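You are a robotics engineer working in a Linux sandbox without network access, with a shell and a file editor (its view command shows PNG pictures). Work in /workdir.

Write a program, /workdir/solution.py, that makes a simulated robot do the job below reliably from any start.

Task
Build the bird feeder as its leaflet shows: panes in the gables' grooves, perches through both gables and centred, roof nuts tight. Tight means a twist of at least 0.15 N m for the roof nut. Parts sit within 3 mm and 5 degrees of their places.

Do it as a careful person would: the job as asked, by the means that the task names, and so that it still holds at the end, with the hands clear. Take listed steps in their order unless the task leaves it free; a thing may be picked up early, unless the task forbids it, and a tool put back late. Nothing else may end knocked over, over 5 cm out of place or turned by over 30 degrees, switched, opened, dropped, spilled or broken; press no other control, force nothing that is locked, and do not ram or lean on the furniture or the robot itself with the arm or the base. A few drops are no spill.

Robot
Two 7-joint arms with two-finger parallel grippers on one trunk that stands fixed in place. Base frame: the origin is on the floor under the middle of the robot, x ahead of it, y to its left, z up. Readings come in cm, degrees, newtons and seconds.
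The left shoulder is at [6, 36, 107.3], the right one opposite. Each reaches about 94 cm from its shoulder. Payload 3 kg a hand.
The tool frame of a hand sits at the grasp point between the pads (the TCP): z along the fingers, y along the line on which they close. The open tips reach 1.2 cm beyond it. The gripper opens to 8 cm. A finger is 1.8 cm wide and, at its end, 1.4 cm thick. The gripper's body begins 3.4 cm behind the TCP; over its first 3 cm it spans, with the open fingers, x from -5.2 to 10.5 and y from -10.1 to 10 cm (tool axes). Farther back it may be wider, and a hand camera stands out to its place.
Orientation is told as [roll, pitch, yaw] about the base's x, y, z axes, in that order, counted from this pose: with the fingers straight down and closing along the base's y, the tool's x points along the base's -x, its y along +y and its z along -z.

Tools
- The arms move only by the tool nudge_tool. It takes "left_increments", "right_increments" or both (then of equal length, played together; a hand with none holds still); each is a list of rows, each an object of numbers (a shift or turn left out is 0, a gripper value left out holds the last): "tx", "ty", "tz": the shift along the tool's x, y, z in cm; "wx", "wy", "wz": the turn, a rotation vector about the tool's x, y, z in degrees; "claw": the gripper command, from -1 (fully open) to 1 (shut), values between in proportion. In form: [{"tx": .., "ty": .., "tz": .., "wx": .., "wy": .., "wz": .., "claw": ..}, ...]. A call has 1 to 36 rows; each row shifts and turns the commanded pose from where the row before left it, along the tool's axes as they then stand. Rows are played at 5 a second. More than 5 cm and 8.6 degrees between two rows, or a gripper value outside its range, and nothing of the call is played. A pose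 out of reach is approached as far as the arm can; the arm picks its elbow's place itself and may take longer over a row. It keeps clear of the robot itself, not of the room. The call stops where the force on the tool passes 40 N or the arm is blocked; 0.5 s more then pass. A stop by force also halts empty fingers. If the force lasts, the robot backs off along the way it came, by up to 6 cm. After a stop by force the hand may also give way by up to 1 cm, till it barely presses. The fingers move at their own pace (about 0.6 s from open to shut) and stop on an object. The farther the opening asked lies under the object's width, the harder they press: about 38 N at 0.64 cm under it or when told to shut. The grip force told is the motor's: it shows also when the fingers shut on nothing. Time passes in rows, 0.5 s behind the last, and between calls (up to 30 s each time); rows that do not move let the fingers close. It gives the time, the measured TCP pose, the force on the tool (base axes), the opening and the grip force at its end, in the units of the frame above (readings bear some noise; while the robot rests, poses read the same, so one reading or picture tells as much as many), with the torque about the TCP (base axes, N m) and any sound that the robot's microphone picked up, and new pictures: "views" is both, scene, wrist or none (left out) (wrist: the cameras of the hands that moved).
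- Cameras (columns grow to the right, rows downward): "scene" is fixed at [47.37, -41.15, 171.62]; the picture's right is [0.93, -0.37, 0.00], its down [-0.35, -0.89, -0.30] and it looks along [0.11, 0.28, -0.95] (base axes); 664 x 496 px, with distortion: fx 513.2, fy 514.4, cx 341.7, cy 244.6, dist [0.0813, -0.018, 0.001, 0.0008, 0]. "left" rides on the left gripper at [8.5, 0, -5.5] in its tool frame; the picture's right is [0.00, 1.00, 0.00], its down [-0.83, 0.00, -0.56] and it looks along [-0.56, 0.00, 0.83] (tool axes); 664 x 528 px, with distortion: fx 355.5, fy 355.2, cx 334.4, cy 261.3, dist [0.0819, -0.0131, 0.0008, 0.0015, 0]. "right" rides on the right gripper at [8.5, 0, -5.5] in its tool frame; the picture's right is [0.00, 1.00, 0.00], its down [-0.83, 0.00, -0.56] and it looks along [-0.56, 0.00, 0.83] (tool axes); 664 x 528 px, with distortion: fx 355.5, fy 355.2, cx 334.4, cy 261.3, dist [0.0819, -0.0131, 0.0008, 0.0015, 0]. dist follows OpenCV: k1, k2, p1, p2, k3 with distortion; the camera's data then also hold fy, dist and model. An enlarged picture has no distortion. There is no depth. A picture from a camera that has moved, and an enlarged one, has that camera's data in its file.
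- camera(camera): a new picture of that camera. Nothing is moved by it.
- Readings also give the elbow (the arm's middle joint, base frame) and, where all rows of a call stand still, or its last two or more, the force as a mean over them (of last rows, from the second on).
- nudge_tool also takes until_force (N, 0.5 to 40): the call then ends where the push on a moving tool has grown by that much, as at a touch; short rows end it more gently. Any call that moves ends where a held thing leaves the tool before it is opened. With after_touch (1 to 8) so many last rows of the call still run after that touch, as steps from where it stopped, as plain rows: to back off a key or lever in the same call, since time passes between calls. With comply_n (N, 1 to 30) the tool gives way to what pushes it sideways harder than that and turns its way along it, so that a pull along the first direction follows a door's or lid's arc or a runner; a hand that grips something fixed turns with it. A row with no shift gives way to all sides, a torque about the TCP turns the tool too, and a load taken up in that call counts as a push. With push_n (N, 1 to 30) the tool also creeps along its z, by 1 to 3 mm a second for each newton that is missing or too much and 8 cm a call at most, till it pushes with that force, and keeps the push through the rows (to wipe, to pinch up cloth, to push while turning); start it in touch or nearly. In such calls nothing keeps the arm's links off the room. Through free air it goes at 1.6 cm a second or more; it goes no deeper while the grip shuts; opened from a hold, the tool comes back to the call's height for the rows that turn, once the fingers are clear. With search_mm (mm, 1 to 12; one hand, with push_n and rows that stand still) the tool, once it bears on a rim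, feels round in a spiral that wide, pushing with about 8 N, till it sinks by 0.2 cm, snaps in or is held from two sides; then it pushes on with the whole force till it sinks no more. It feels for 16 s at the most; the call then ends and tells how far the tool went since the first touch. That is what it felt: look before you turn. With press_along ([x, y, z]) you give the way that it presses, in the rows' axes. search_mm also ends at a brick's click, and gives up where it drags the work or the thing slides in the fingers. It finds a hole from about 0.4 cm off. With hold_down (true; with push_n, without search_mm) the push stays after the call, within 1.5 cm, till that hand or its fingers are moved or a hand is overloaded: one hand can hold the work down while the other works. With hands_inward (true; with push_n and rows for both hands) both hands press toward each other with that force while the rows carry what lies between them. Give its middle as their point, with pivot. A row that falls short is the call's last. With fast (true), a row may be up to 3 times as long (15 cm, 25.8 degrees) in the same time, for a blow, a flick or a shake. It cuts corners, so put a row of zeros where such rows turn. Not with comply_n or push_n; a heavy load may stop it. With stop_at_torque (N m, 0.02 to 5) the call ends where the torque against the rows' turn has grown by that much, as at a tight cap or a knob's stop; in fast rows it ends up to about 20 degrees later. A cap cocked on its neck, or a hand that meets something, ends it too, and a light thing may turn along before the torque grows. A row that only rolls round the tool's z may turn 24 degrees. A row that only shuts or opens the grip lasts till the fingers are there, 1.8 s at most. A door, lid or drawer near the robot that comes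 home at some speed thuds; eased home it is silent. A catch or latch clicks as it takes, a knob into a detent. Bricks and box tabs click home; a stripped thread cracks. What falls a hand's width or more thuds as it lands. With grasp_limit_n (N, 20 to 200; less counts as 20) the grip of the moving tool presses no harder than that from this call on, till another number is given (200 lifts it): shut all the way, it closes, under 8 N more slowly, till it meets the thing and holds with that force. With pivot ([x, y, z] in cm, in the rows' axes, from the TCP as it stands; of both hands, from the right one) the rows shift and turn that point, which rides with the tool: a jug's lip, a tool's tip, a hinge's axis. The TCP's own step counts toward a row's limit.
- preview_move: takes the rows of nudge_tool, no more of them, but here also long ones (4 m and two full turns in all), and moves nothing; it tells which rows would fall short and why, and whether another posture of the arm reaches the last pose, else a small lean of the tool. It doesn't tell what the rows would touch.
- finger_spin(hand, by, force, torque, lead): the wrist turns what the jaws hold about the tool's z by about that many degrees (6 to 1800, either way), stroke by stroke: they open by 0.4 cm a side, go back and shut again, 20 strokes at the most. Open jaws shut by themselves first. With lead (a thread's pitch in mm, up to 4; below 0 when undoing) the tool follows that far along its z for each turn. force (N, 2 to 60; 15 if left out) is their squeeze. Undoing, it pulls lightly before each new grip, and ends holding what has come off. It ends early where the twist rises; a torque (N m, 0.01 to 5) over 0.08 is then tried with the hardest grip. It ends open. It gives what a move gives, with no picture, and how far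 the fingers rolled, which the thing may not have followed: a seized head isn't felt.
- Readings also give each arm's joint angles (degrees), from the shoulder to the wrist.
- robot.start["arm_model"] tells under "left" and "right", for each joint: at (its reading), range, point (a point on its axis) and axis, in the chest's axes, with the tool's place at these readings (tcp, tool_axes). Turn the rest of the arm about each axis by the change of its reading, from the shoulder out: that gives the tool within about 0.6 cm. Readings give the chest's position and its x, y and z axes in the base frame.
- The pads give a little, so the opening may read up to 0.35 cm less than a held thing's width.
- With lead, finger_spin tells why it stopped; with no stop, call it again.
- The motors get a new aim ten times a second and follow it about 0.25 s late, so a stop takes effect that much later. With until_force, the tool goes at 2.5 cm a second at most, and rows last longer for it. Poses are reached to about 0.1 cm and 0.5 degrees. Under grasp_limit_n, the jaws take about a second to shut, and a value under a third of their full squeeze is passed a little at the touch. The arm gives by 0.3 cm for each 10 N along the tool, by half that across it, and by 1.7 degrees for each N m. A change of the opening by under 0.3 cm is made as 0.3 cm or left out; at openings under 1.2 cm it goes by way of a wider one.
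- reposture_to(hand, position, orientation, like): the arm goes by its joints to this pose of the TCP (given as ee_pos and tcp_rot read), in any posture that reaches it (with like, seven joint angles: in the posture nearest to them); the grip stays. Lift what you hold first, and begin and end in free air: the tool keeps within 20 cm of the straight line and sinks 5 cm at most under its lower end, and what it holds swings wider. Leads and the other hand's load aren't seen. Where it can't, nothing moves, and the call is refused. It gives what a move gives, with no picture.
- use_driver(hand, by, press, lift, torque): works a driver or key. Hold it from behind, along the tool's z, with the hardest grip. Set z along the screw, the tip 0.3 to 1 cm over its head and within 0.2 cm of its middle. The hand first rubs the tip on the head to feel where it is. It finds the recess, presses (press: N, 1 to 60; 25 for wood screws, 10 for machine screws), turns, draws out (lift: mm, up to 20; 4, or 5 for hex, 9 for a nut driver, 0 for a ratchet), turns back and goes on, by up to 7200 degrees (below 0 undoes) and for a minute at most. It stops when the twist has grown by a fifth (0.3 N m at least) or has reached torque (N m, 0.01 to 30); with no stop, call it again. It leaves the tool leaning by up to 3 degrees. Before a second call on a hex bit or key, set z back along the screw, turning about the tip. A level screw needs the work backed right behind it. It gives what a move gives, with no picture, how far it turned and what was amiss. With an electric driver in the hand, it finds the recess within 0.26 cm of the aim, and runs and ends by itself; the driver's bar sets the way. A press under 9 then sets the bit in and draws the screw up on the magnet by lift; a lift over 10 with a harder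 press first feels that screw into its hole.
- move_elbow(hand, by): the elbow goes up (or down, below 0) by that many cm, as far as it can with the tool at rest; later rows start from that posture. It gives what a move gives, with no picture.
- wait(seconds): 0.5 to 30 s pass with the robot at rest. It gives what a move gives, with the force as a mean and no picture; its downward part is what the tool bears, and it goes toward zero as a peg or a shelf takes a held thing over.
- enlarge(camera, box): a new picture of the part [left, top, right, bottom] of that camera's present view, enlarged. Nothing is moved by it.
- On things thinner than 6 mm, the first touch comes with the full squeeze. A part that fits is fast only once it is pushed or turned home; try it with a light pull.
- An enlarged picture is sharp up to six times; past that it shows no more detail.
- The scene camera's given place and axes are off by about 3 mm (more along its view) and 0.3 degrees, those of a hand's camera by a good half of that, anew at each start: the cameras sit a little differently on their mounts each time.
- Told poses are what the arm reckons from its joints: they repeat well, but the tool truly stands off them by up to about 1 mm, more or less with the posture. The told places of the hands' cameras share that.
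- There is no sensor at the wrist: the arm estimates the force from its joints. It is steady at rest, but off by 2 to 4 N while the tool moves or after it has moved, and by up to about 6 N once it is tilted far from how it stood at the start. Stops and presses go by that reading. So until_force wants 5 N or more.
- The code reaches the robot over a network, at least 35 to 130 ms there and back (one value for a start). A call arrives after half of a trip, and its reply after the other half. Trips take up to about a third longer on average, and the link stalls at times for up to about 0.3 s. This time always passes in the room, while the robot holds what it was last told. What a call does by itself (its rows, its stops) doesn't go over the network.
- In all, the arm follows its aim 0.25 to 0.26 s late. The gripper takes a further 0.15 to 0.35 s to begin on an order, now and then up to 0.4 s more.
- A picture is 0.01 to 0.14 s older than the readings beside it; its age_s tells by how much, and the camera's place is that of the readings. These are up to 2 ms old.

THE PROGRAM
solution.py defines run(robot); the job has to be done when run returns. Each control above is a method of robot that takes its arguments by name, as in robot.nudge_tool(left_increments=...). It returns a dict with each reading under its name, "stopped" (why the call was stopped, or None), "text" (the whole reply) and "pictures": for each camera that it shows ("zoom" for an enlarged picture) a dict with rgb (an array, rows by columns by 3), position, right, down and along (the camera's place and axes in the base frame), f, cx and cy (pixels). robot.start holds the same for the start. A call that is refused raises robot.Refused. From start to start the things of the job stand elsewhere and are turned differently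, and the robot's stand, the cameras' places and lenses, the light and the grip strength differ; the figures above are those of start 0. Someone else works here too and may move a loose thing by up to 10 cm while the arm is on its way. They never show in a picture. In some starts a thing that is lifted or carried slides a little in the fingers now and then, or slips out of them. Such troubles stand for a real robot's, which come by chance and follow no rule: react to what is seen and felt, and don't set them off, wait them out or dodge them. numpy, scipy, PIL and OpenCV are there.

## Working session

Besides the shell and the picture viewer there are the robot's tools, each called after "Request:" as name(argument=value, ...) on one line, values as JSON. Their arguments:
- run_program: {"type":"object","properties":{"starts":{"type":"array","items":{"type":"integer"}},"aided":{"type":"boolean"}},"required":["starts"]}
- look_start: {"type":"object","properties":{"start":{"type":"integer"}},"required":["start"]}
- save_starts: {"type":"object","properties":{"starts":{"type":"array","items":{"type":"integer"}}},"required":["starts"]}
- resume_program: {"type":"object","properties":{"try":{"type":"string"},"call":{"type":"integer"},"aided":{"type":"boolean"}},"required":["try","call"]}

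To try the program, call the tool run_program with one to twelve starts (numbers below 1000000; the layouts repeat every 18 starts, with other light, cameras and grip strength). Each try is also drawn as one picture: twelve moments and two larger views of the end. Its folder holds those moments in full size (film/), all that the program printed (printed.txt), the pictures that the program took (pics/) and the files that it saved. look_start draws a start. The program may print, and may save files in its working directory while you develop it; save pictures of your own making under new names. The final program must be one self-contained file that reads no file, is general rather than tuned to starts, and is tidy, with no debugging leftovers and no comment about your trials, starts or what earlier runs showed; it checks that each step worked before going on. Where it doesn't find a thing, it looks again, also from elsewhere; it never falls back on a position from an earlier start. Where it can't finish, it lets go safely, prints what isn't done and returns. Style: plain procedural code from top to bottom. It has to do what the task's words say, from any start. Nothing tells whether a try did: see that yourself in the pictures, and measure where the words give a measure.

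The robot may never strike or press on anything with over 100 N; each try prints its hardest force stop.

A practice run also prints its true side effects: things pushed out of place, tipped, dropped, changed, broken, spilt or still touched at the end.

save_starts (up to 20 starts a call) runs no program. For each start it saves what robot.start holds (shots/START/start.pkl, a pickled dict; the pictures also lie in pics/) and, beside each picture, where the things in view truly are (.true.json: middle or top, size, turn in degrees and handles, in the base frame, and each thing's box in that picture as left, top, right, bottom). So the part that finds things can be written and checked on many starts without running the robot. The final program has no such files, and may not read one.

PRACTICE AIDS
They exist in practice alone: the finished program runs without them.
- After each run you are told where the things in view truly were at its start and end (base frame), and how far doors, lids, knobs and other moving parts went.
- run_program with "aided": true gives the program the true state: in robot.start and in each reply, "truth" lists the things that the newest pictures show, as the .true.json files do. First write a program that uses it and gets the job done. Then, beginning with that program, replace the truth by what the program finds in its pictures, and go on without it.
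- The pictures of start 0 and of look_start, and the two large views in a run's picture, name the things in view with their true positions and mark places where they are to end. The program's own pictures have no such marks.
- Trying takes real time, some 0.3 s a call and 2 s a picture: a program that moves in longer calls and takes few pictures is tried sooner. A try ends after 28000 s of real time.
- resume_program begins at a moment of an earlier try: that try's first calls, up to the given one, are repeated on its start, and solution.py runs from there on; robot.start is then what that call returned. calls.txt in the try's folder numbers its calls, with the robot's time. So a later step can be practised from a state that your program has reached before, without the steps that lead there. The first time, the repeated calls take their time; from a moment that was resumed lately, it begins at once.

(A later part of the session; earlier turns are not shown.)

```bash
    """Stands a small part out of the way, if possible for good: until its own step. Tells whether it did.

    A nut that has tumbled is let go at a slant from which it falls upright, or first laid on its side.
    """
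    ways, pitches = usual_ways(name) + other_ways(name), [0]
    if kind_of(name) == 'nut' and WORLD[name][2, 2] < 0.9:
        pitches = [15, -15] if WORLD[name][2, 2] > -0.5 else [90, -90, 105, -105]
    spots = free_spots(name, site) if ways else []
    for lasting in (True, False)[name == 'ramp':2 - for_good]:
        tried = []
        for spot in spots:
            if len(tried) < 150 and all(max(apart(spot, other)) > 1.9 for other in tried):
                tried.append(spot)
                goals = [spot @ turn @ frame(turn=(0, pitch, 0)) for turn in turns_of(name) for pitch in pitches]
                goals = [raised(goal, -lowest(name, goal)) for goal in goals]
                choice = (not lasting or fit_for_later(name, spot, site)) and plan(name, ways, goals)
                if choice:
                    STATE['errand'] = put_down, choice['hand'], goals[choice['goal']]
                    take(name, choice)
                    finish_errand()
                    return True
    return False


''')
sub(J,"plan('floor', [site, site @ HALF_TURN])","plan('floor', usual_ways('floor'), [site, site @ HALF_TURN])")
sub(J,"""    WORLD[name] = pose
    glide(hand, within_reach(hand, raised(goal, 7)))
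    if not refine(hand, [name]):
""","""    WORLD[name] = pose
    glide(hand, within_reach(hand, raised(goal, 7)))
    if pose[2, 2] < 0.99 or not refine(hand, [name]):
        LOST[name] = middle_of(name, pose)[:3, 3]
""")
sub(J,"is not where it was put')\n\n\ndef move_aside","does not stand where it was put')\n\n\ndef move_aside")
sub(J,"out, STATE['width'] = way_out(name), 0.9","out = way_out(name)")
sub(J,"opening=STATE['width'] + SLACK)\n    glide(hand, start, 0.8, until_force=9)\n    set_opening(hand, 0)\n    if holding(hand):","opening=0.9 + SLACK)\n    glide(hand, start, 0.8, until_force=9)\n    if shut_on(hand, 0.9):")
sub(J,"    set_opening(hand, 0)\n    if not holding(hand):\n        raise Trouble('the nut is not on its rod')","    if not shut_on(hand, 2.2):\n        raise Trouble('the nut is not on its rod')")
sub(J,"grip, _, STATE['width'] = PARTS","grip, _, width = PARTS")
sub(J,"opening=STATE['width'] + SLACK)","opening=width + SLACK)")
sub(J,"""        grip_anew(hand, pose)
        met.append(""","""        grip_anew(hand, pose)
        met.append(""")
sub(J,"""    let_go(hand, 0.8)
    roll(""","""    HELD.pop(hand, None)
    set_opening(hand, 3)
    roll(""")
sub(J,"""        if not holding(hand):
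            raise Trouble(f'the {kind_of(name)} slipped out of the hand')
        if left""","""        expect_held(hand)
        if left""")
between(J,"def fetch(","def check_seat(",'''def plan_seat(name, ways):
    """The best of the ways to take a part for one of its free seats, with that seat; or None."""
    part = part_of(name)
    free = [seat for variants in part['seats'] for seat in variants
            if all(apart(seat, other)[0] > 2 or kind_of(taken) != kind_of(name) for taken, other in SEATED.items())]
    choice = plan(name, ways, [WORLD['floor'] @ seat for seat in free], way_out(name) * max(part['entry'], 12), part['short'])
    return choice and dict(choice, seat=free[choice['goal']])


def next_grip(giver):
    """How the other hand is to take the held part over: with a grip for its seat, or else by one of its ends."""
    name, held = HELD[giver][0], inv(HELD[giver][1])
    fingers, body = carry(held, hand_points(reading(giver, 'finger_gap'), 1)), shape_of(name)['cloud']

    def possible(options):
        ways = []
        for turn, grip, cost, width in options:
            pose, opening = turn @ grip, width + SLACK
            if abs(pose[:3, 2] @ held[:3, 2]) < 0.65 and clearance(pose, opening, body, -8 * pose[:3, 2]) > 0.3:
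                room = clearance(pose, opening, fingers, -12 * pose[:3, 2])
                ways += [{'hand': OTHER[giver], 'take': pose, 'grip': grip, 'width': width, 'cost': cost + 4 * (3 - room)}] * int(room > 1.5)
        return ways

    ends = [(frame(), jaws, abs(point[2] - shape_of(name)['middle'][2]), width) for axis, width, point in part_of(name)['pinches']
            for jaws in around(axis, point, 90) if axis == 1 and jaws[0, 2] * point[0] < -4]
    choice = plan_seat(name, possible([(turn, *grip) for grip in part_of(name)['grips'] for turn in turns_of(name)]))
    choice = choice or min(possible(ends), key=lambda way: way['cost'], default=None)
    if not choice:
        raise Trouble(f'the {kind_of(name)} cannot be handed over')
    return choice


def meeting(giver, take):
    """The pose of a part, low over a free stretch of the table, at which both hands are at ease with it."""
    name = HELD[giver][0]
    tools = {giver: inv(HELD[giver][1]), OTHER[giver]: take}
    between = Rotation.align_vectors([(0, 1, 0)], [tools['right'][:3, 2] - tools['left'][:3, 2]])[0].as_rotvec(degrees=True)
    turns = np.array([frame(turn=(roll, 0, yaw)) @ frame(turn=(0, pitch, 0)) for roll in (0, -15, 15) for yaw in (0, -25, 25)
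                      for pitch in range(0, 360, 15)]) @ frame(turn=between) @ frame(-shape_of(name)['middle'])
    cells = GRID[::6, ::6][STATE['rim'][::6, ::6] > 9]
    poses = (frame(cells + (0, 0, 24))[:, None] @ turns).reshape(-1, 4, 4)
    points = obstacles([name])
    cost = np.repeat(np.maximum(12 - least(room_map(points[points[:, 2] > TABLE + 3.5]), frame(cells), np.zeros((1, 3))), 0), len(turns)) / 2
    for hand, grip in tools.items():
        fingers = (poses @ grip)[:, :3, 2]
        cost += strain(hand, poses @ grip) + strain(hand, poses @ grip @ frame((0, 0, -12)))
        cost += 20 * np.maximum(fingers[:, 2] + 0.7, 0) + 20 * np.maximum(fingers[:, 0], 0)
    pose = poses[np.argmin(cost)]
    stands = [(hand, pose @ grip @ frame((0, 0, -back))) for hand, grip in tools.items() for back in (0, 6, 12)]
    return raised(pose, 2 + max(height_needed(hand, [stand]) - stand[2, 3] for hand, stand in stands))


def look_at_held(hand):
    """Finds how a part that was pinched hangs in the fingers; gives by how much that differs from the thought."""
    name, thought = HELD[hand]
    pictures = [with_colours(snapshot(h, corners_of([name]) + RANDOM.normal(size=(len(corners_of([name])), 3)))) for h in HANDS]
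    guesses = tool(hand) @ frame(*RANDOM.normal(size=(2, 3000, 3)) * np.array([[(0.5, 0.2, 0.4)], [(8, 20, 6)]])) @ thought
    WORLD.pop(name)
    WORLD[name], share = best_fit(name, pictures, [tool(hand) @ thought] + improved(name, pictures, guesses))
    if share < 0.5:
        raise Trouble(f'the {kind_of(name)} is not seen in the hand')
    HELD[hand] = name, inv(tool(hand)) @ WORLD[name]
    return apart(inv(thought), inv(HELD[hand][1]))


def hand_over(giver, _):
    """Passes the held part to the other hand in the air."""
    name, taker, choice = HELD[giver][0], OTHER[giver], next_grip(giver)
    travel(giver, meeting(giver, choice['take']) @ inv(HELD[giver][1]))
    travel(taker, WORLD[name] @ choice['take'] @ frame((0, 0, -12)), opening=choice['width'] + SLACK)
    expect_held(giver)
    distance, angle = look_at_held(giver)
    if distance > 0.7 or angle > 8:
        raise Trouble(f'the {kind_of(name)} hangs askew in the fingers')
    goal = WORLD[name] @ choice['take']
    stopped = glide(taker, goal @ frame((0, 0, -3.5))) or glide(taker, goal, 0.5, until_force=9)
    if stopped or apart(tool(taker), goal)[0] > 0.35 or not shut_on(taker, choice['width']):
        set_opening(taker, choice['width'] + SLACK)
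        glide(taker, goal @ frame((0, 0, -12)))
        raise Trouble(f'the {taker} hand did not get hold of the {kind_of(name)}')
    let_go(giver)
    HELD[taker] = name, inv(choice['grip'])
    STATE['errand'] = (insert, taker, choice['seat']) if 'seat' in choice else (hand_over, taker, None)
    glide(giver, tool(giver) @ frame((0, 0, -12)))
    expect_held(taker)


def fetch(name):
    """Takes a part and brings it to a free seat; one that lies badly is first set up or passed between the hands."""
    choice = plan_seat(name, usual_ways(name))
    if choice:
        STATE['errand'] = insert, choice['hand'], choice['seat']
    elif name in SMALL + ['ramp'] and move_aside(name, WORLD['floor'], False):
        raise Trouble(f'the {kind_of(name)} had to be moved first')
    else:
        choice = next(iter(other_ways(name)), None)
        if not choice or kind_of(name) == 'nut':
            raise Trouble(f'the {kind_of(name)} cannot be taken from where it lies')
        STATE['errand'] = hand_over, choice['hand'], None
    take(name, choice)
    finish_errand()


''')
sub(J,"""            WORLD.pop(HELD.pop(hand)[0])
""","""            name = HELD.pop(hand)[0]
            LOST[name], WORLD[name] = middle_of(name, WORLD[name])[:3, 3], STATE['taken from']
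""")
sub(J,"""            if HELD:
                finish_errand()
""","""            finish_errand()
""")
# ---------- tail
s=open(T).read()
s=s.replace("MOUNT=MOUNT, WORLD","MOUNT=MOUNT, TINT=TINT, GAPS=GAPS, LOST=LOST, BEFORE={k: {a: b for a, b in v.items() if a not in ('smooth', 'changed')} for k, v in BEFORE.items() if tag.startswith('slip')}, WORLD")
s=s.replace("for k in ('MOUNT', 'WORLD', 'SEATED', 'HELD', 'STORED'): globals()[k].update(d[k])","for k in ('MOUNT', 'WORLD', 'SEATED', 'HELD', 'STORED', 'TINT', 'GAPS', 'LOST', 'BEFORE'): globals()[k].update(d.get(k, {}))")
s+='''
def _recover_after(r, c):
    if set(LOST) - c: _dump(f"slip{_N['call']}")
_wrap('recover', _recover_after, lambda: set(LOST))
def _best_after(r, c, name, pictures, guesses):
    _N['fit'] += 1; pose, share = r; tag = f"best{_N['fit']:03d}"
    print(_t(), ' ', tag, name, f'share {share:.2f}', middle_of(name, pose)[:3, 3], 'z', pose[:3, 2], 'y', pose[:3, 1], f'low {lowest(name, pose):.2f}')
    cv2.imwrite(tag + '.jpg', np.hstack([_overlay(p, [name], {**WORLD, name: pose}, {p['station']: np.eye(4)}) for p in pictures]))
    _pk.dump((name, _slim(pictures), np.array(guesses), dict(WORLD), TINT), open(tag + '.pkl', 'wb'))
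_wrap('best_fit', _best_after)
_wrap('next_grip', lambda r, c, h: print(_t(), '  next grip', r['hand'], 'seat' in r, r['take'][:3, 3], r['take'][:3, 2], f"cost {r['cost']:.1f}"))
_wrap('meeting', lambda r, c, h, t: print(_t(), '  meeting', r[:3, 3], [(np.round(lean_and_yaw(p)[0]), round(lean_and_yaw(p)[1]), np.round(posture(x, p))) for x, p in ((h, r @ inv(HELD[h][1])), (OTHER[h], r @ t))]))
_wrap('look_at_held', lambda r, c, h: print(_t(), '  held off', np.array(r), 'gap', reading(h, 'finger_gap')))
_wrap('other_ways', lambda r, c, n: print(_t(), '  other ways', n, len(r), f'{_time.process_time() - c:.1f}s'), lambda n: _time.process_time())
'''
s=s.replace("call=_N['call'], step=tag)","call=_N['call'], step=_N.get('step', tag))").replace("    print(_t(), '==', *a)\n","    print(_t(), '==', *a); _N['step'] = a[0]\n")
open(T,'w').write(s)
s=open('off.py').read().replace("('MOUNT','WORLD','SEATED','HELD','STORED')","('MOUNT','WORLD','SEATED','HELD','STORED','TINT','GAPS','LOST','BEFORE')").replace("        d[k]=[with_colours(p) for p in d[k]]","        d[k]=[with_colours(dict(p,hand=p['station'][0])) for p in d[k]]")
open('off.py','w').write(s)
E
python e.py && python mk.py && grep -n "STATE\['width'\]\|movable\|spare" core.py; cat > t13.py <<'E'
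import sys,time
from off import *
import core
for f in sys.argv[1:]:
    d=load_drop(f);name=d['name'];t=time.time()
    pics=[dict(a,changed=changes(a,b)) for a,b in zip(d['after'],d['before'])]
    pl=changed_places(name,pics)
    pose,share=best_fit(name,pics,improved(name,pics,any_way_up(name,pl)))
    WORLD[name]=at_rest(name,pose);map_clutter(pics)
    print(f,f'{share:.2f}',middle_of(name,pose)[:3,3],'y',pose[:3,1],f'{time.time()-t:.1f}s');t=time.time()
    u=usual_ways(name);ch=plan_seat(name,u);print('  usual',len(u),bool(ch),f'{time.time()-t:.1f}s');t=time.time()
    w=other_ways(name);print('  other',len(w),f'{time.time()-t:.1f}s')
    for x in w[:2]:
        P=WORLD[name]@x['take'];print('    ',x['hand'],f"{x['cost']:.1f}",x['width'],x['take'][:3,3],'skew',rotation_of(inv(x['grip'])@x['take']),'lean',lean_and_yaw(P)[0])
    if w and kind_of(name)!='nut':
        x=w[0];h=x['hand'];HELD[h]=name,inv(x['grip']);STATE['reading'][h+'_finger_gap']=x['width']
        for i in range(4):
            t=time.time();c=next_grip(h);m=meeting(h,c['take'])
            print('     ->',c['hand'],'seat' in c,c['take'][:3,3],c['take'][:3,2],f"{c['cost']:.1f}",m[:3,3],[(np.round(lean_and_yaw(p)[0]),np.round(posture(k,p))) for k,p in ((h,m@HELD[h][1].__array__().copy()*0+m@inv(HELD[h][1])),(OTHER[h],m@c['take']))],f'{time.time()-t:.1f}s')
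            if 'seat' in c: break
            HELD.clear();h=OTHER[h];HELD[h]=name,inv(c['grip']);STATE['reading'][h+'_finger_gap']=c['width']
E
python t13.py runs/028_start71/drop_*.pkl runs/029_start71/drop_{pane1,pane2,roof,nut1}.pkl
```

```text
1761 lines
runs/028_start71/drop_fence1.pkl 0.86 [59.87  3.8  77.68] y [-0.92 -0.37 -0.11] 5.0s
  usual 0 False 0.0s
  other 27 1.5s
     right 2.6 0.6 [0.  0.  0.9] skew [0. 0. 0.] lean [ 6.84 -3.79  0.  ]
     right 3.4 0.6 [0.  0.  0.9] skew [0. 0. 0.] lean [-7.11 -9.36 -0.  ]
     -> left False [4.6  0.   1.64] [-1.  0. -0.] 3.1 [ 65.17 -28.    95.97] [(array([53.,  5.,  0.]), array([54., -6., 58.])), (array([-53.,   5.,   0.]), array([ 67., -39., -87.]))] 0.3s
     -> right True [0.  0.  2.8] [ 0.  0. -1.] 3.9 [ 65.   -25.84  83.68] [(array([-45.,  -0.,  -0.]), array([ 68., -42.,  88.])), (array([45., -0.,  0.]), array([  53.,   -3., -134.]))] 0.4s
runs/028_start71/drop_fence2.pkl 0.91 [61.46  6.09 75.91] y [ 0.08  0.05 -1.  ] 5.0s
  usual 0 False 0.0s
  other 14 13.5s
     left 9.4 3.15 [ 4.82 -0.81  1.64] skew [  0.   0. -25.] lean [-11.74  -7.62  -0.  ]
     left 9.8 3.15 [ 4.9  -0.52  1.64] skew [  0.  -0. -25.] lean [-26.48 -10.47  -0.  ]
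     -> right False [-4.6   0.    1.64] [1. 0. 0.] 0.0 [ 72.58 -21.    93.45] [(array([-53.,  11.,   0.]), array([ 69., -31., -86.])), (array([53., 11.,  0.]), array([  62.,   -3., -198.]))] 0.3s
     -> left True [0.  0.  2.8] [-0.  0. -1.] 3.9 [ 65.   -28.16  91.76] [(array([45., -0.,  0.]), array([  53.,   -6., -126.])), (array([-45.,   0.,   0.]), array([ 68., -43., -83.]))] 0.3s
runs/028_start71/drop_gable1.pkl 0.88 [74.97  0.55 80.47] y [-1.   -0.02  0.  ] 4.8s
  usual 77 True 1.0s
  other 17 1.2s
     left 1.6 1.2 [ 0.  0. 10.] skew [ 0. -0.  0.] lean [-6.75 -0.07 -0.  ]
     right 1.6 1.2 [ 0.  0. 10.] skew [0. 0. 0.] lean [8.25 0.19 0.  ]
     -> right False [-6.2  0.   2.9] [1. 0. 0.] 3.1 [ 64.38 -30.65  88.02] [(array([-53.,   5.,   0.]), array([ 68., -40., -87.])), (array([53.,  5.,  0.]), array([  56.,  -12., -125.]))] 0.3s
     -> left True [3.9 0.  9.2] [ 0.  0. -1.] 1.0 [ 65.   -34.24  84.21] [(array([45., -0.,  0.]), array([  54.,  -12., -133.])), (array([-45.,  -0.,  -0.]), array([ 68., -43.,  91.]))] 0.4s
runs/028_start71/drop_gable2.pkl 0.86 [87.62  8.48 75.76] y [0.18 0.   0.98] 4.6s
  usual 0 False 0.0s
  other 7 0.6s
     left 13.8 3.4 [6.45 0.55 2.66] skew [-24.   0.   0.] lean [ -5.49 -12.8   -0.  ]
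     left 13.8 3.4 [6.45 0.55 2.66] skew [24.  0. -0.] lean [ -5.49 -12.8   -0.  ]
     -> right True [-3.9  0.   9.2] [ 0.  0. -1.] 1.1 [ 65.   -16.76  91.44] [(array([-45.,  -0.,  -0.]), array([  69.,  -35., -177.])), (array([45., -0.,  0.]), array([ 49.,   2., -33.]))] 0.4s
runs/029_start71/drop_pane1.pkl 0.85 [64.74  0.55 76.14] y [-0.03  0.41  0.91] 4.6s
  usual 0 False 0.0s
  other 7 7.8s
     left 10.3 7 [1.59 0.78 3.73] skew [16.  0. -0.] lean [ -6.96 -15.4   -0.  ]
     left 10.3 7 [1.59 0.78 3.73] skew [-16.  -0.  -0.] lean [ -6.96 -15.4   -0.  ]
     -> right False [-5.6  0.   3.5] [1. 0. 0.] 6.0 [ 61.5  -27.    92.53] [(array([-37.,  -0.,  -0.]), array([ 69., -43., -74.])), (array([37., -0.,  0.]), array([ 52.,  -4., -30.]))] 0.3s
     -> left True [0.  0.  6.4] [-0.  0. -1.] 0.0 [ 65.   -29.47  89.24] [(array([45., -0.,  0.]), array([  53.,   -7., -127.])), (array([-45.,   0.,   0.]), array([ 68., -42., -85.]))] 0.3s
runs/029_start71/drop_pane2.pkl 0.85 [65.06  0.1  74.71] y [ 0.01  0.08 -1.  ] 4.6s
  usual 0 False 0.0s
  other 0 8.8s
runs/029_start71/drop_roof.pkl 0.93 [ 77.26 -31.2   76.77] y [-0.92  0.4  -0.  ] 5.2s
  usual 9 True 0.1s
  other 13 1.2s
     right 1.9 1.8 [-0.   0.   5.2] skew [0. 0. 0.] lean [-0.  0.  0.]
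     right 3.0 1.8 [-0.16  0.    5.18] skew [0. 0. 0.] lean [13.76 -5.97  0.  ]Traceback (most recent call last):
  File "/workdir/t13.py", line 18, in <module>
    t=time.time();c=next_grip(h);m=meeting(h,c['take'])
                    ~~~~~~~~~^^^
  File "/workdir/core.py", line 1596, in next_grip
    raise Trouble(f'the {kind_of(name)} cannot be handed over')
core.Trouble: the roof cannot be handed over
```

```bash
cd /workdir && wc -l p/*.py && cat p/10_geometry.py
```

```text
  307 p/10_geometry.py
  357 p/20_vision.py
  218 p/30_motion.py
  878 p/40_job.py
  135 p/tail.py
 1895 total
"""Builds the bird feeder of the leaflet.

Things are found by fitting their edges to the pictures of the hand cameras. One hand carries a part to
just before its seat, the other hand's camera measures it against the feeder, and it is slid home under a
force limit and checked. Lengths are in cm, angles in degrees, poses are 4 x 4 matrices in the base frame.
"""
import contextlib
import itertools

import cv2
import numpy as np
from scipy.spatial import ConvexHull
from scipy.spatial.transform import Rotation

TABLE = 74.0
HANDS = ('left', 'right')
OTHER = {'left': 'right', 'right': 'left'}
SIDE = {'left': 1, 'right': -1}
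RANDOM = np.random.default_rng(0)

STATE = {}      # the robot, its newest readings and what is known of the table
MOUNT = {}      # hand: correction of its camera's pose
TINT = {}       # hand: the table's colour in its camera
BEFORE = {}     # place of an overview: its picture from when all things were last found
WORLD = {}      # thing: pose
HELD = {}       # hand: (thing, its pose in the tool frame)
LOST = {}       # part that slipped from the fingers, or was disturbed: where it was at that moment
GAPS = {}       # hand: the least and the greatest opening at which it holds what it should
SEATED = {}     # part: its pose in the frame of the feeder's floor
STORED = {}     # part that rides on a thing but is not seated: (that thing, its pose in that thing's frame)


class Trouble(Exception):
    """A step that did not work."""


# ---------------------------------------------------------------- geometry

def frame(at=(0, 0, 0), turn=(0, 0, 0)):
    """The pose with this position and rotation vector; both may be arrays of many."""
    pose = np.tile(np.eye(4), np.broadcast_shapes(np.shape(at), np.shape(turn))[:-1] + (1, 1))
    pose[..., :3, :3] = Rotation.from_rotvec(np.radians(turn)).as_matrix()
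    pose[..., :3, 3] = at
    return pose


def inv(pose):
    return np.linalg.inv(pose)


def carry(pose, points):
    return points @ np.swapaxes(pose[..., :3, :3], -1, -2) + pose[..., None, :3, 3]


def unit(vectors):
    return vectors / (np.linalg.norm(vectors, axis=-1, keepdims=True) + 1e-12)


def rotation_of(pose):
    return np.degrees(Rotation.from_matrix(pose[:3, :3]).as_rotvec())


def yaw_of(pose):
    return np.degrees(np.arctan2(pose[1, 0], pose[0, 0]))


def wrap(angle):
    return (angle + 180) % 360 - 180


def shifted(pose, by):
    return frame(by) @ pose


def raised(pose, by):
    return shifted(pose, (0, 0, by))


def apart(a, b):
    """Distance and angle between two poses."""
    return np.linalg.norm(a[:3, 3] - b[:3, 3]), np.linalg.norm(rotation_of(inv(a) @ b))


DOWN = frame(turn=(0, 180, 0))      # fingers straight down
HALF_TURN = frame(turn=(0, 0, 180))


# ---------------------------------------------------------------- shapes
# An edge sample is a row of: point, direction, and the signed radius by which a round thing's outline
# stands off its axis. A solid is the list of corners of a convex piece.

def line(a, b, radius=0.0, end_radius=None):
    a, b = np.array(a, float), np.array(b, float)
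    count = max(3, int(np.linalg.norm(b - a) / 0.35))
    part = (np.arange(count)[:, None] + 1) / (count + 1)
    radii = radius + part * (0 if end_radius is None else end_radius - radius)
    return np.hstack([a + (b - a) * part, np.tile(unit(b - a), (count, 1)), radii])


def outline(corners):
    return np.vstack([line(a, b) for a, b in zip(corners, corners[1:] + corners[:1])])


def oblong(x0, x1, y0, y1, z):
    return outline([(x0, y0, z), (x1, y0, z), (x1, y1, z), (x0, y1, z)])


def ring(centre, axis, radius, count=20):
    angle = np.linspace(0, 2 * np.pi, count, endpoint=False)[:, None]
    u, v = np.eye(3)[(axis + 1) % 3], np.eye(3)[(axis + 2) % 3]
    return np.hstack([centre + radius * (np.cos(angle) * u + np.sin(angle) * v),
                      np.cos(angle) * v - np.sin(angle) * u, 0 * angle])


def round_sides(a, b, radius, end_radius=None):
    end_radius = radius if end_radius is None else end_radius
    return np.vstack([line(a, b, radius, end_radius), line(a, b, -radius, -end_radius)])


def cylinder(a, b, radius):
    axis = int(np.argmax(np.abs(np.subtract(b, a))))
    return np.vstack([ring(a, axis, radius, 10)[:, :3], ring(b, axis, radius, 10)[:, :3]])


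def prism(profile, axis, half):
    """The corners of a profile that is drawn out along an axis, one face after the other."""
    return np.array([np.insert(np.array(p, float), axis, end) for end in (-half, half) for p in profile])


def block(x0, x1, y0, y1, z0, z1):
    return prism([(y0, z0), (y1, z0), (y1, z1), (y0, z1)], 0, (x1 - x0) / 2) + ((x0 + x1) / 2, 0, 0)


def prism_edges(corners):
    near, far = (list(face) for face in np.split(corners, 2))
    return np.vstack([outline(near), outline(far)] + [line(a, b) for a, b in zip(near, far)])


def mirrored(half):
    return half + [(-a, b) for a, b in half[::-1]]


def surface(corners, step=0.6):
    """Points all over a convex solid."""
    points = []
    for a, b, c in corners[ConvexHull(corners).simplices]:
        count = int(max(np.linalg.norm(b - a), np.linalg.norm(c - a), np.linalg.norm(c - b)) / step * 2) + 1
        i, j = np.triu_indices(count + 1)
        points.append(a + np.outer(i, b - a) / count + np.outer(count - j, c - a) / count)
    points = np.vstack(points)
    return np.vstack([corners, points[np.unique(np.round(points / step), axis=0, return_index=True)[1]]])


def faces(corners):
    """The planes that bound a convex solid."""
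    return np.unique(np.round(ConvexHull(corners).equations, 5), axis=0)


def shape(edges, solids):
    corners = np.vstack(solids)
    return {'edges': np.vstack(edges), 'corners': corners, 'middle': (corners.min(axis=0) + corners.max(axis=0)) / 2,
            'faces': [faces(s) for s in solids], 'hull': faces(corners),
            'cloud': np.vstack([surface(s) for s in solids])}


def floor_shape():
    solids = [block(-8.5, 8.5, -5.7, 5.7, 0, 2)]
    edges = [prism_edges(solids[0])]
    for s in (-1, 1):
        edges += [oblong(6.15 * s, 7.45 * s, -4.05, 4.05, 2), oblong(-5.55, 5.55, 4.25 * s, 4.95 * s, 2),
                  round_sides((ROD_X * s, 0, 2), (ROD_X * s, 0, ROD_TOP - 0.1), 0.3),
                  ring((ROD_X * s, 0, ROD_TOP), 2, 0.2, 10)]
        solids.append(cylinder((ROD_X * s, 0, 2), (ROD_X * s, 0, ROD_TOP - 0.1), 0.29))
    return shape(edges, solids)


def ramp_shape():
    solid = prism(mirrored([(1.7, 0), (1.7, 1), (0.6, 2)]), 0, 6)
    return shape([prism_edges(solid)] + [ring((x, 0, 2), 2, 0.38) for x in (-ROD_X, ROD_X)], [solid])


def fence_shape():
    solid = block(-5.5, 5.5, -0.3, 0.3, 0.08, 3.2)
    return shape([prism_edges(solid)], [solid])


def gable_shape():
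    ear = [(5.2, 1.1), (7, 1.5), (7.5, 2.1), (7.5, 3.7), (7, 4.3), (5.2, 4.7)]
    edges = [prism_edges(prism(mirrored([(4, 0.08), (4, 1.1)] + ear + [(5.2, 9.55), (0.8, 11.9)]), 1, 0.6))]
    solids = [prism(mirrored([(5.2, 1.1), (5.2, 9.55), (0.8, 11.9)]), 1, 0.6), block(-4, 4, -0.6, 0.6, 0.08, 1.1)]
    for s in (-1, 1):
        solids.append(prism([(s * x, z) for x, z in ear], 1, 0.6))
        edges += [ring((6.4 * s, y, 2.9), 1, 0.53) for y in (-0.6, 0.6)]
        edges += [line((x * s, 0.6, 3.5), (x * s, 0.6, 10)) for x in (2.4, 2.8)]
    return shape(edges, solids)


def pane_shape():
    solid = prism(mirrored([(6.4, 0), (6.6, 0.28), (6.6, 7)]), 1, 0.15)
    stripes = [line((-5.8, y, z), (5.8, y, z))[::2] for y in (-0.16, 0.16) for z in (5.9, 6.23)]
    return shape([prism_edges(solid)] + stripes, [solid])


def perch_shape():
    edges = [round_sides((-9, 0, 0), (9, 0, 0), 0.45)]
    solid = [cylinder((-9, 0, 0), (9, 0, 0), 0.44), cylinder((-9.5, 0, 0), (9.5, 0, 0), 0.29)]
    for s in (-1, 1):
        edges += [round_sides((9 * s, 0, 0), (9.5 * s, 0, 0), 0.45, 0.3), ring((9.5 * s, 0, 0), 0, 0.3)]
    return shape(edges, [np.vstack(solid)])


def roof_shape():
    half = [(0.9, 3.17), (7.06, 0), (7.38, 0.48), (0.9, 3.96), (0.9, 5.2)]
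    solids = [block(-9.5, 9.5, -0.9, 0.9, 3.17, 5.2)]
    solids += [prism([(s * y, z) for y, z in half[:4]], 0, 9.5) for s in (-1, 1)]
    holes = [ring((x, 0, 5.2), 2, 0.38) for x in (-ROD_X, ROD_X)]
    return shape([prism_edges(prism(mirrored(half), 0, 9.5))] + holes, solids)


def bar_shape():
    solids = [block(-5.5, 5.5, -0.8, 0.8, 0, 0.8), cylinder((-1.1, 0, 3.7), (1.1, 0, 3.7), 0.3)]
    edges = [prism_edges(solids[0])]
    for s in (-1, 1):
        edges += [ring((ROD_X * s, 0, 0.8), 2, 0.39), round_sides((1.1 * s, 0, 0.9), (1.1 * s, 0, 2.8), 0.3)]
        solids.append(cylinder((1.1 * s, 0, 0.8), (1.1 * s, 0, 3.7), 0.29))
    return shape(edges, solids)


def nut_shape():
    edges = [ring((0, 0, 1.9), 2, 1.05, 48), ring((0, 0, 1.9), 2, 0.335), ring((0, 0, 0.6), 2, 1.1, 24),
             ring((0, 0, 0), 2, 0.73), round_sides((0, 0, 0.6), (0, 0, 1.8), 1.1),
             round_sides((0, 0, 0), (0, 0, 0.6), 0.73)]
    return shape(edges, [cylinder((0, 0, 0.6), (0, 0, 1.9), 1.08), cylinder((0, 0, 0), (0, 0, 0.6), 0.72)])


def rack_shape():
    solids = [block(-13.95, 13.95, -6, 6, 0, 0.6)]
    for name, x in RACK_SLOTS.items():
        half, top = {'fence': (0.35, 1.5), 'pane': (0.2, 3), 'gable': (0.65, 1.5)}[name.split()[0]]
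        solids += [block(x + s * half, x + s * (half + 0.5), -3.1, 3.1, 0.6, top) for s in (-1, 1)]
    return shape([prism_edges(solids[0])], solids)


def rest_shape():
    solids = [block(x - 0.6, x + 0.6, y0, y1, 0, 1.7) for x in (-6, 6)
              for y0, y1 in ((-3.4, -2.6), (-1.6, 1.6), (2.6, 3.4))] + [block(-5.4, 5.4, -0.6, 0.6, 0, 0.5)]
    return shape([prism_edges(s) for s in solids], solids)


ROD_X, ROD_TOP = 4.4, 16.57
RACK_SLOTS = {'fence 1': -12.42, 'fence 2': -8.22, 'pane 1': -3.71, 'pane 2': 0.92, 'gable 1': 6.36, 'gable 2': 12.3}
SHAPES = {'floor': floor_shape(), 'ramp': ramp_shape(), 'fence': fence_shape(), 'gable': gable_shape(),
          'pane': pane_shape(), 'perch': perch_shape(), 'roof': roof_shape(), 'bar': bar_shape(),
          'nut': nut_shape(), 'rack': rack_shape(), 'rest': rest_shape()}


def kind_of(name):
    return name.split()[0]


def shape_of(name):
    return SHAPES[kind_of(name)]


def middle_of(name, pose):
    """A level frame at the middle of a thing."""
    return frame(carry(pose, shape_of(name)['middle'][None])[..., 0, :])


def lowest(name, pose):
    return carry(pose, shape_of(name)['corners'])[..., 2].min(axis=-1) - TABLE


def at_rest(name, pose):
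    """The pose with a round part turned to keep its y level, and laid on the table exactly if it nearly lies there."""
    axis = {'perch': 0, 'nut': 2}.get(kind_of(name))
    if axis is not None and abs(pose[2, axis]) < 0.97:
        spin = np.arctan2(-pose[2, 1], pose[2, 2]) if axis == 0 else np.arctan2(pose[2, 1], pose[2, 0])
        pose = pose @ frame(turn=np.degrees(spin) * np.eye(3)[axis])
    down = min(shape_of(name)['hull'][:, :3] @ pose[:3, :3].T, key=lambda normal: normal[2])
    pivot = middle_of(name, pose)
    level = pivot @ frame(turn=np.degrees(np.cross(down, (0, 0, -1)))) @ inv(pivot) @ pose
    near = apart(pose, level)[1] < (8 if kind_of(name) == 'nut' else 1.8) and abs(lowest(name, level)) < 0.25
    return raised(level, -lowest(name, level)) if near else pose


def hand_boxes(opening):
    """The hand as boxes (x0, x1, y0, y1, z0, z1) in the tool frame: fingers, body, wrist, then the camera."""
    y = opening / 2
    return np.array([(-0.9, 0.9, y, y + 1.45, -0.9, 1.2), (-0.9, 0.9, -y - 1.45, -y, -0.9, 1.2),
                     (-1.1, 1.1, y + 0.5, y + 2.7, -3.4, -0.9), (-1.1, 1.1, -y - 2.7, -y - 0.5, -3.4, -0.9),
                     (-1.8, 1.8, -9.75, 9.75, -3.9, -3.4), (-1.9, 1.9, -10.3, 10.3, -5.5, -3.9),
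                     (-2.3, 2.3, -10.3, 10.3, -7.5, -5.5), (-3.2, 3.2, -10.3, 10.3, -15, -7.5),
                     (-4.5, 4.5, -3.2, 3.2, -24, -10.3), (-5.2, -2.9, -1.6, 1.6, -8.2, -4.6),
                     (3, 7.6, -0.5, 0.5, -9.5, -6.6), (7.5, 10.7, -1.2, 1.2, -8.4, -5)])


CAMERA_AT = np.array([8.5, 0, -5.5])
CAMERA_TILT = 34.2


def hand_points(opening, step):
    return np.vstack([surface(block(*box), step) for box in hand_boxes(opening)])


HAND_POINTS = np.vstack([hand_points(1, 1.4), hand_points(8, 1.4)])
```

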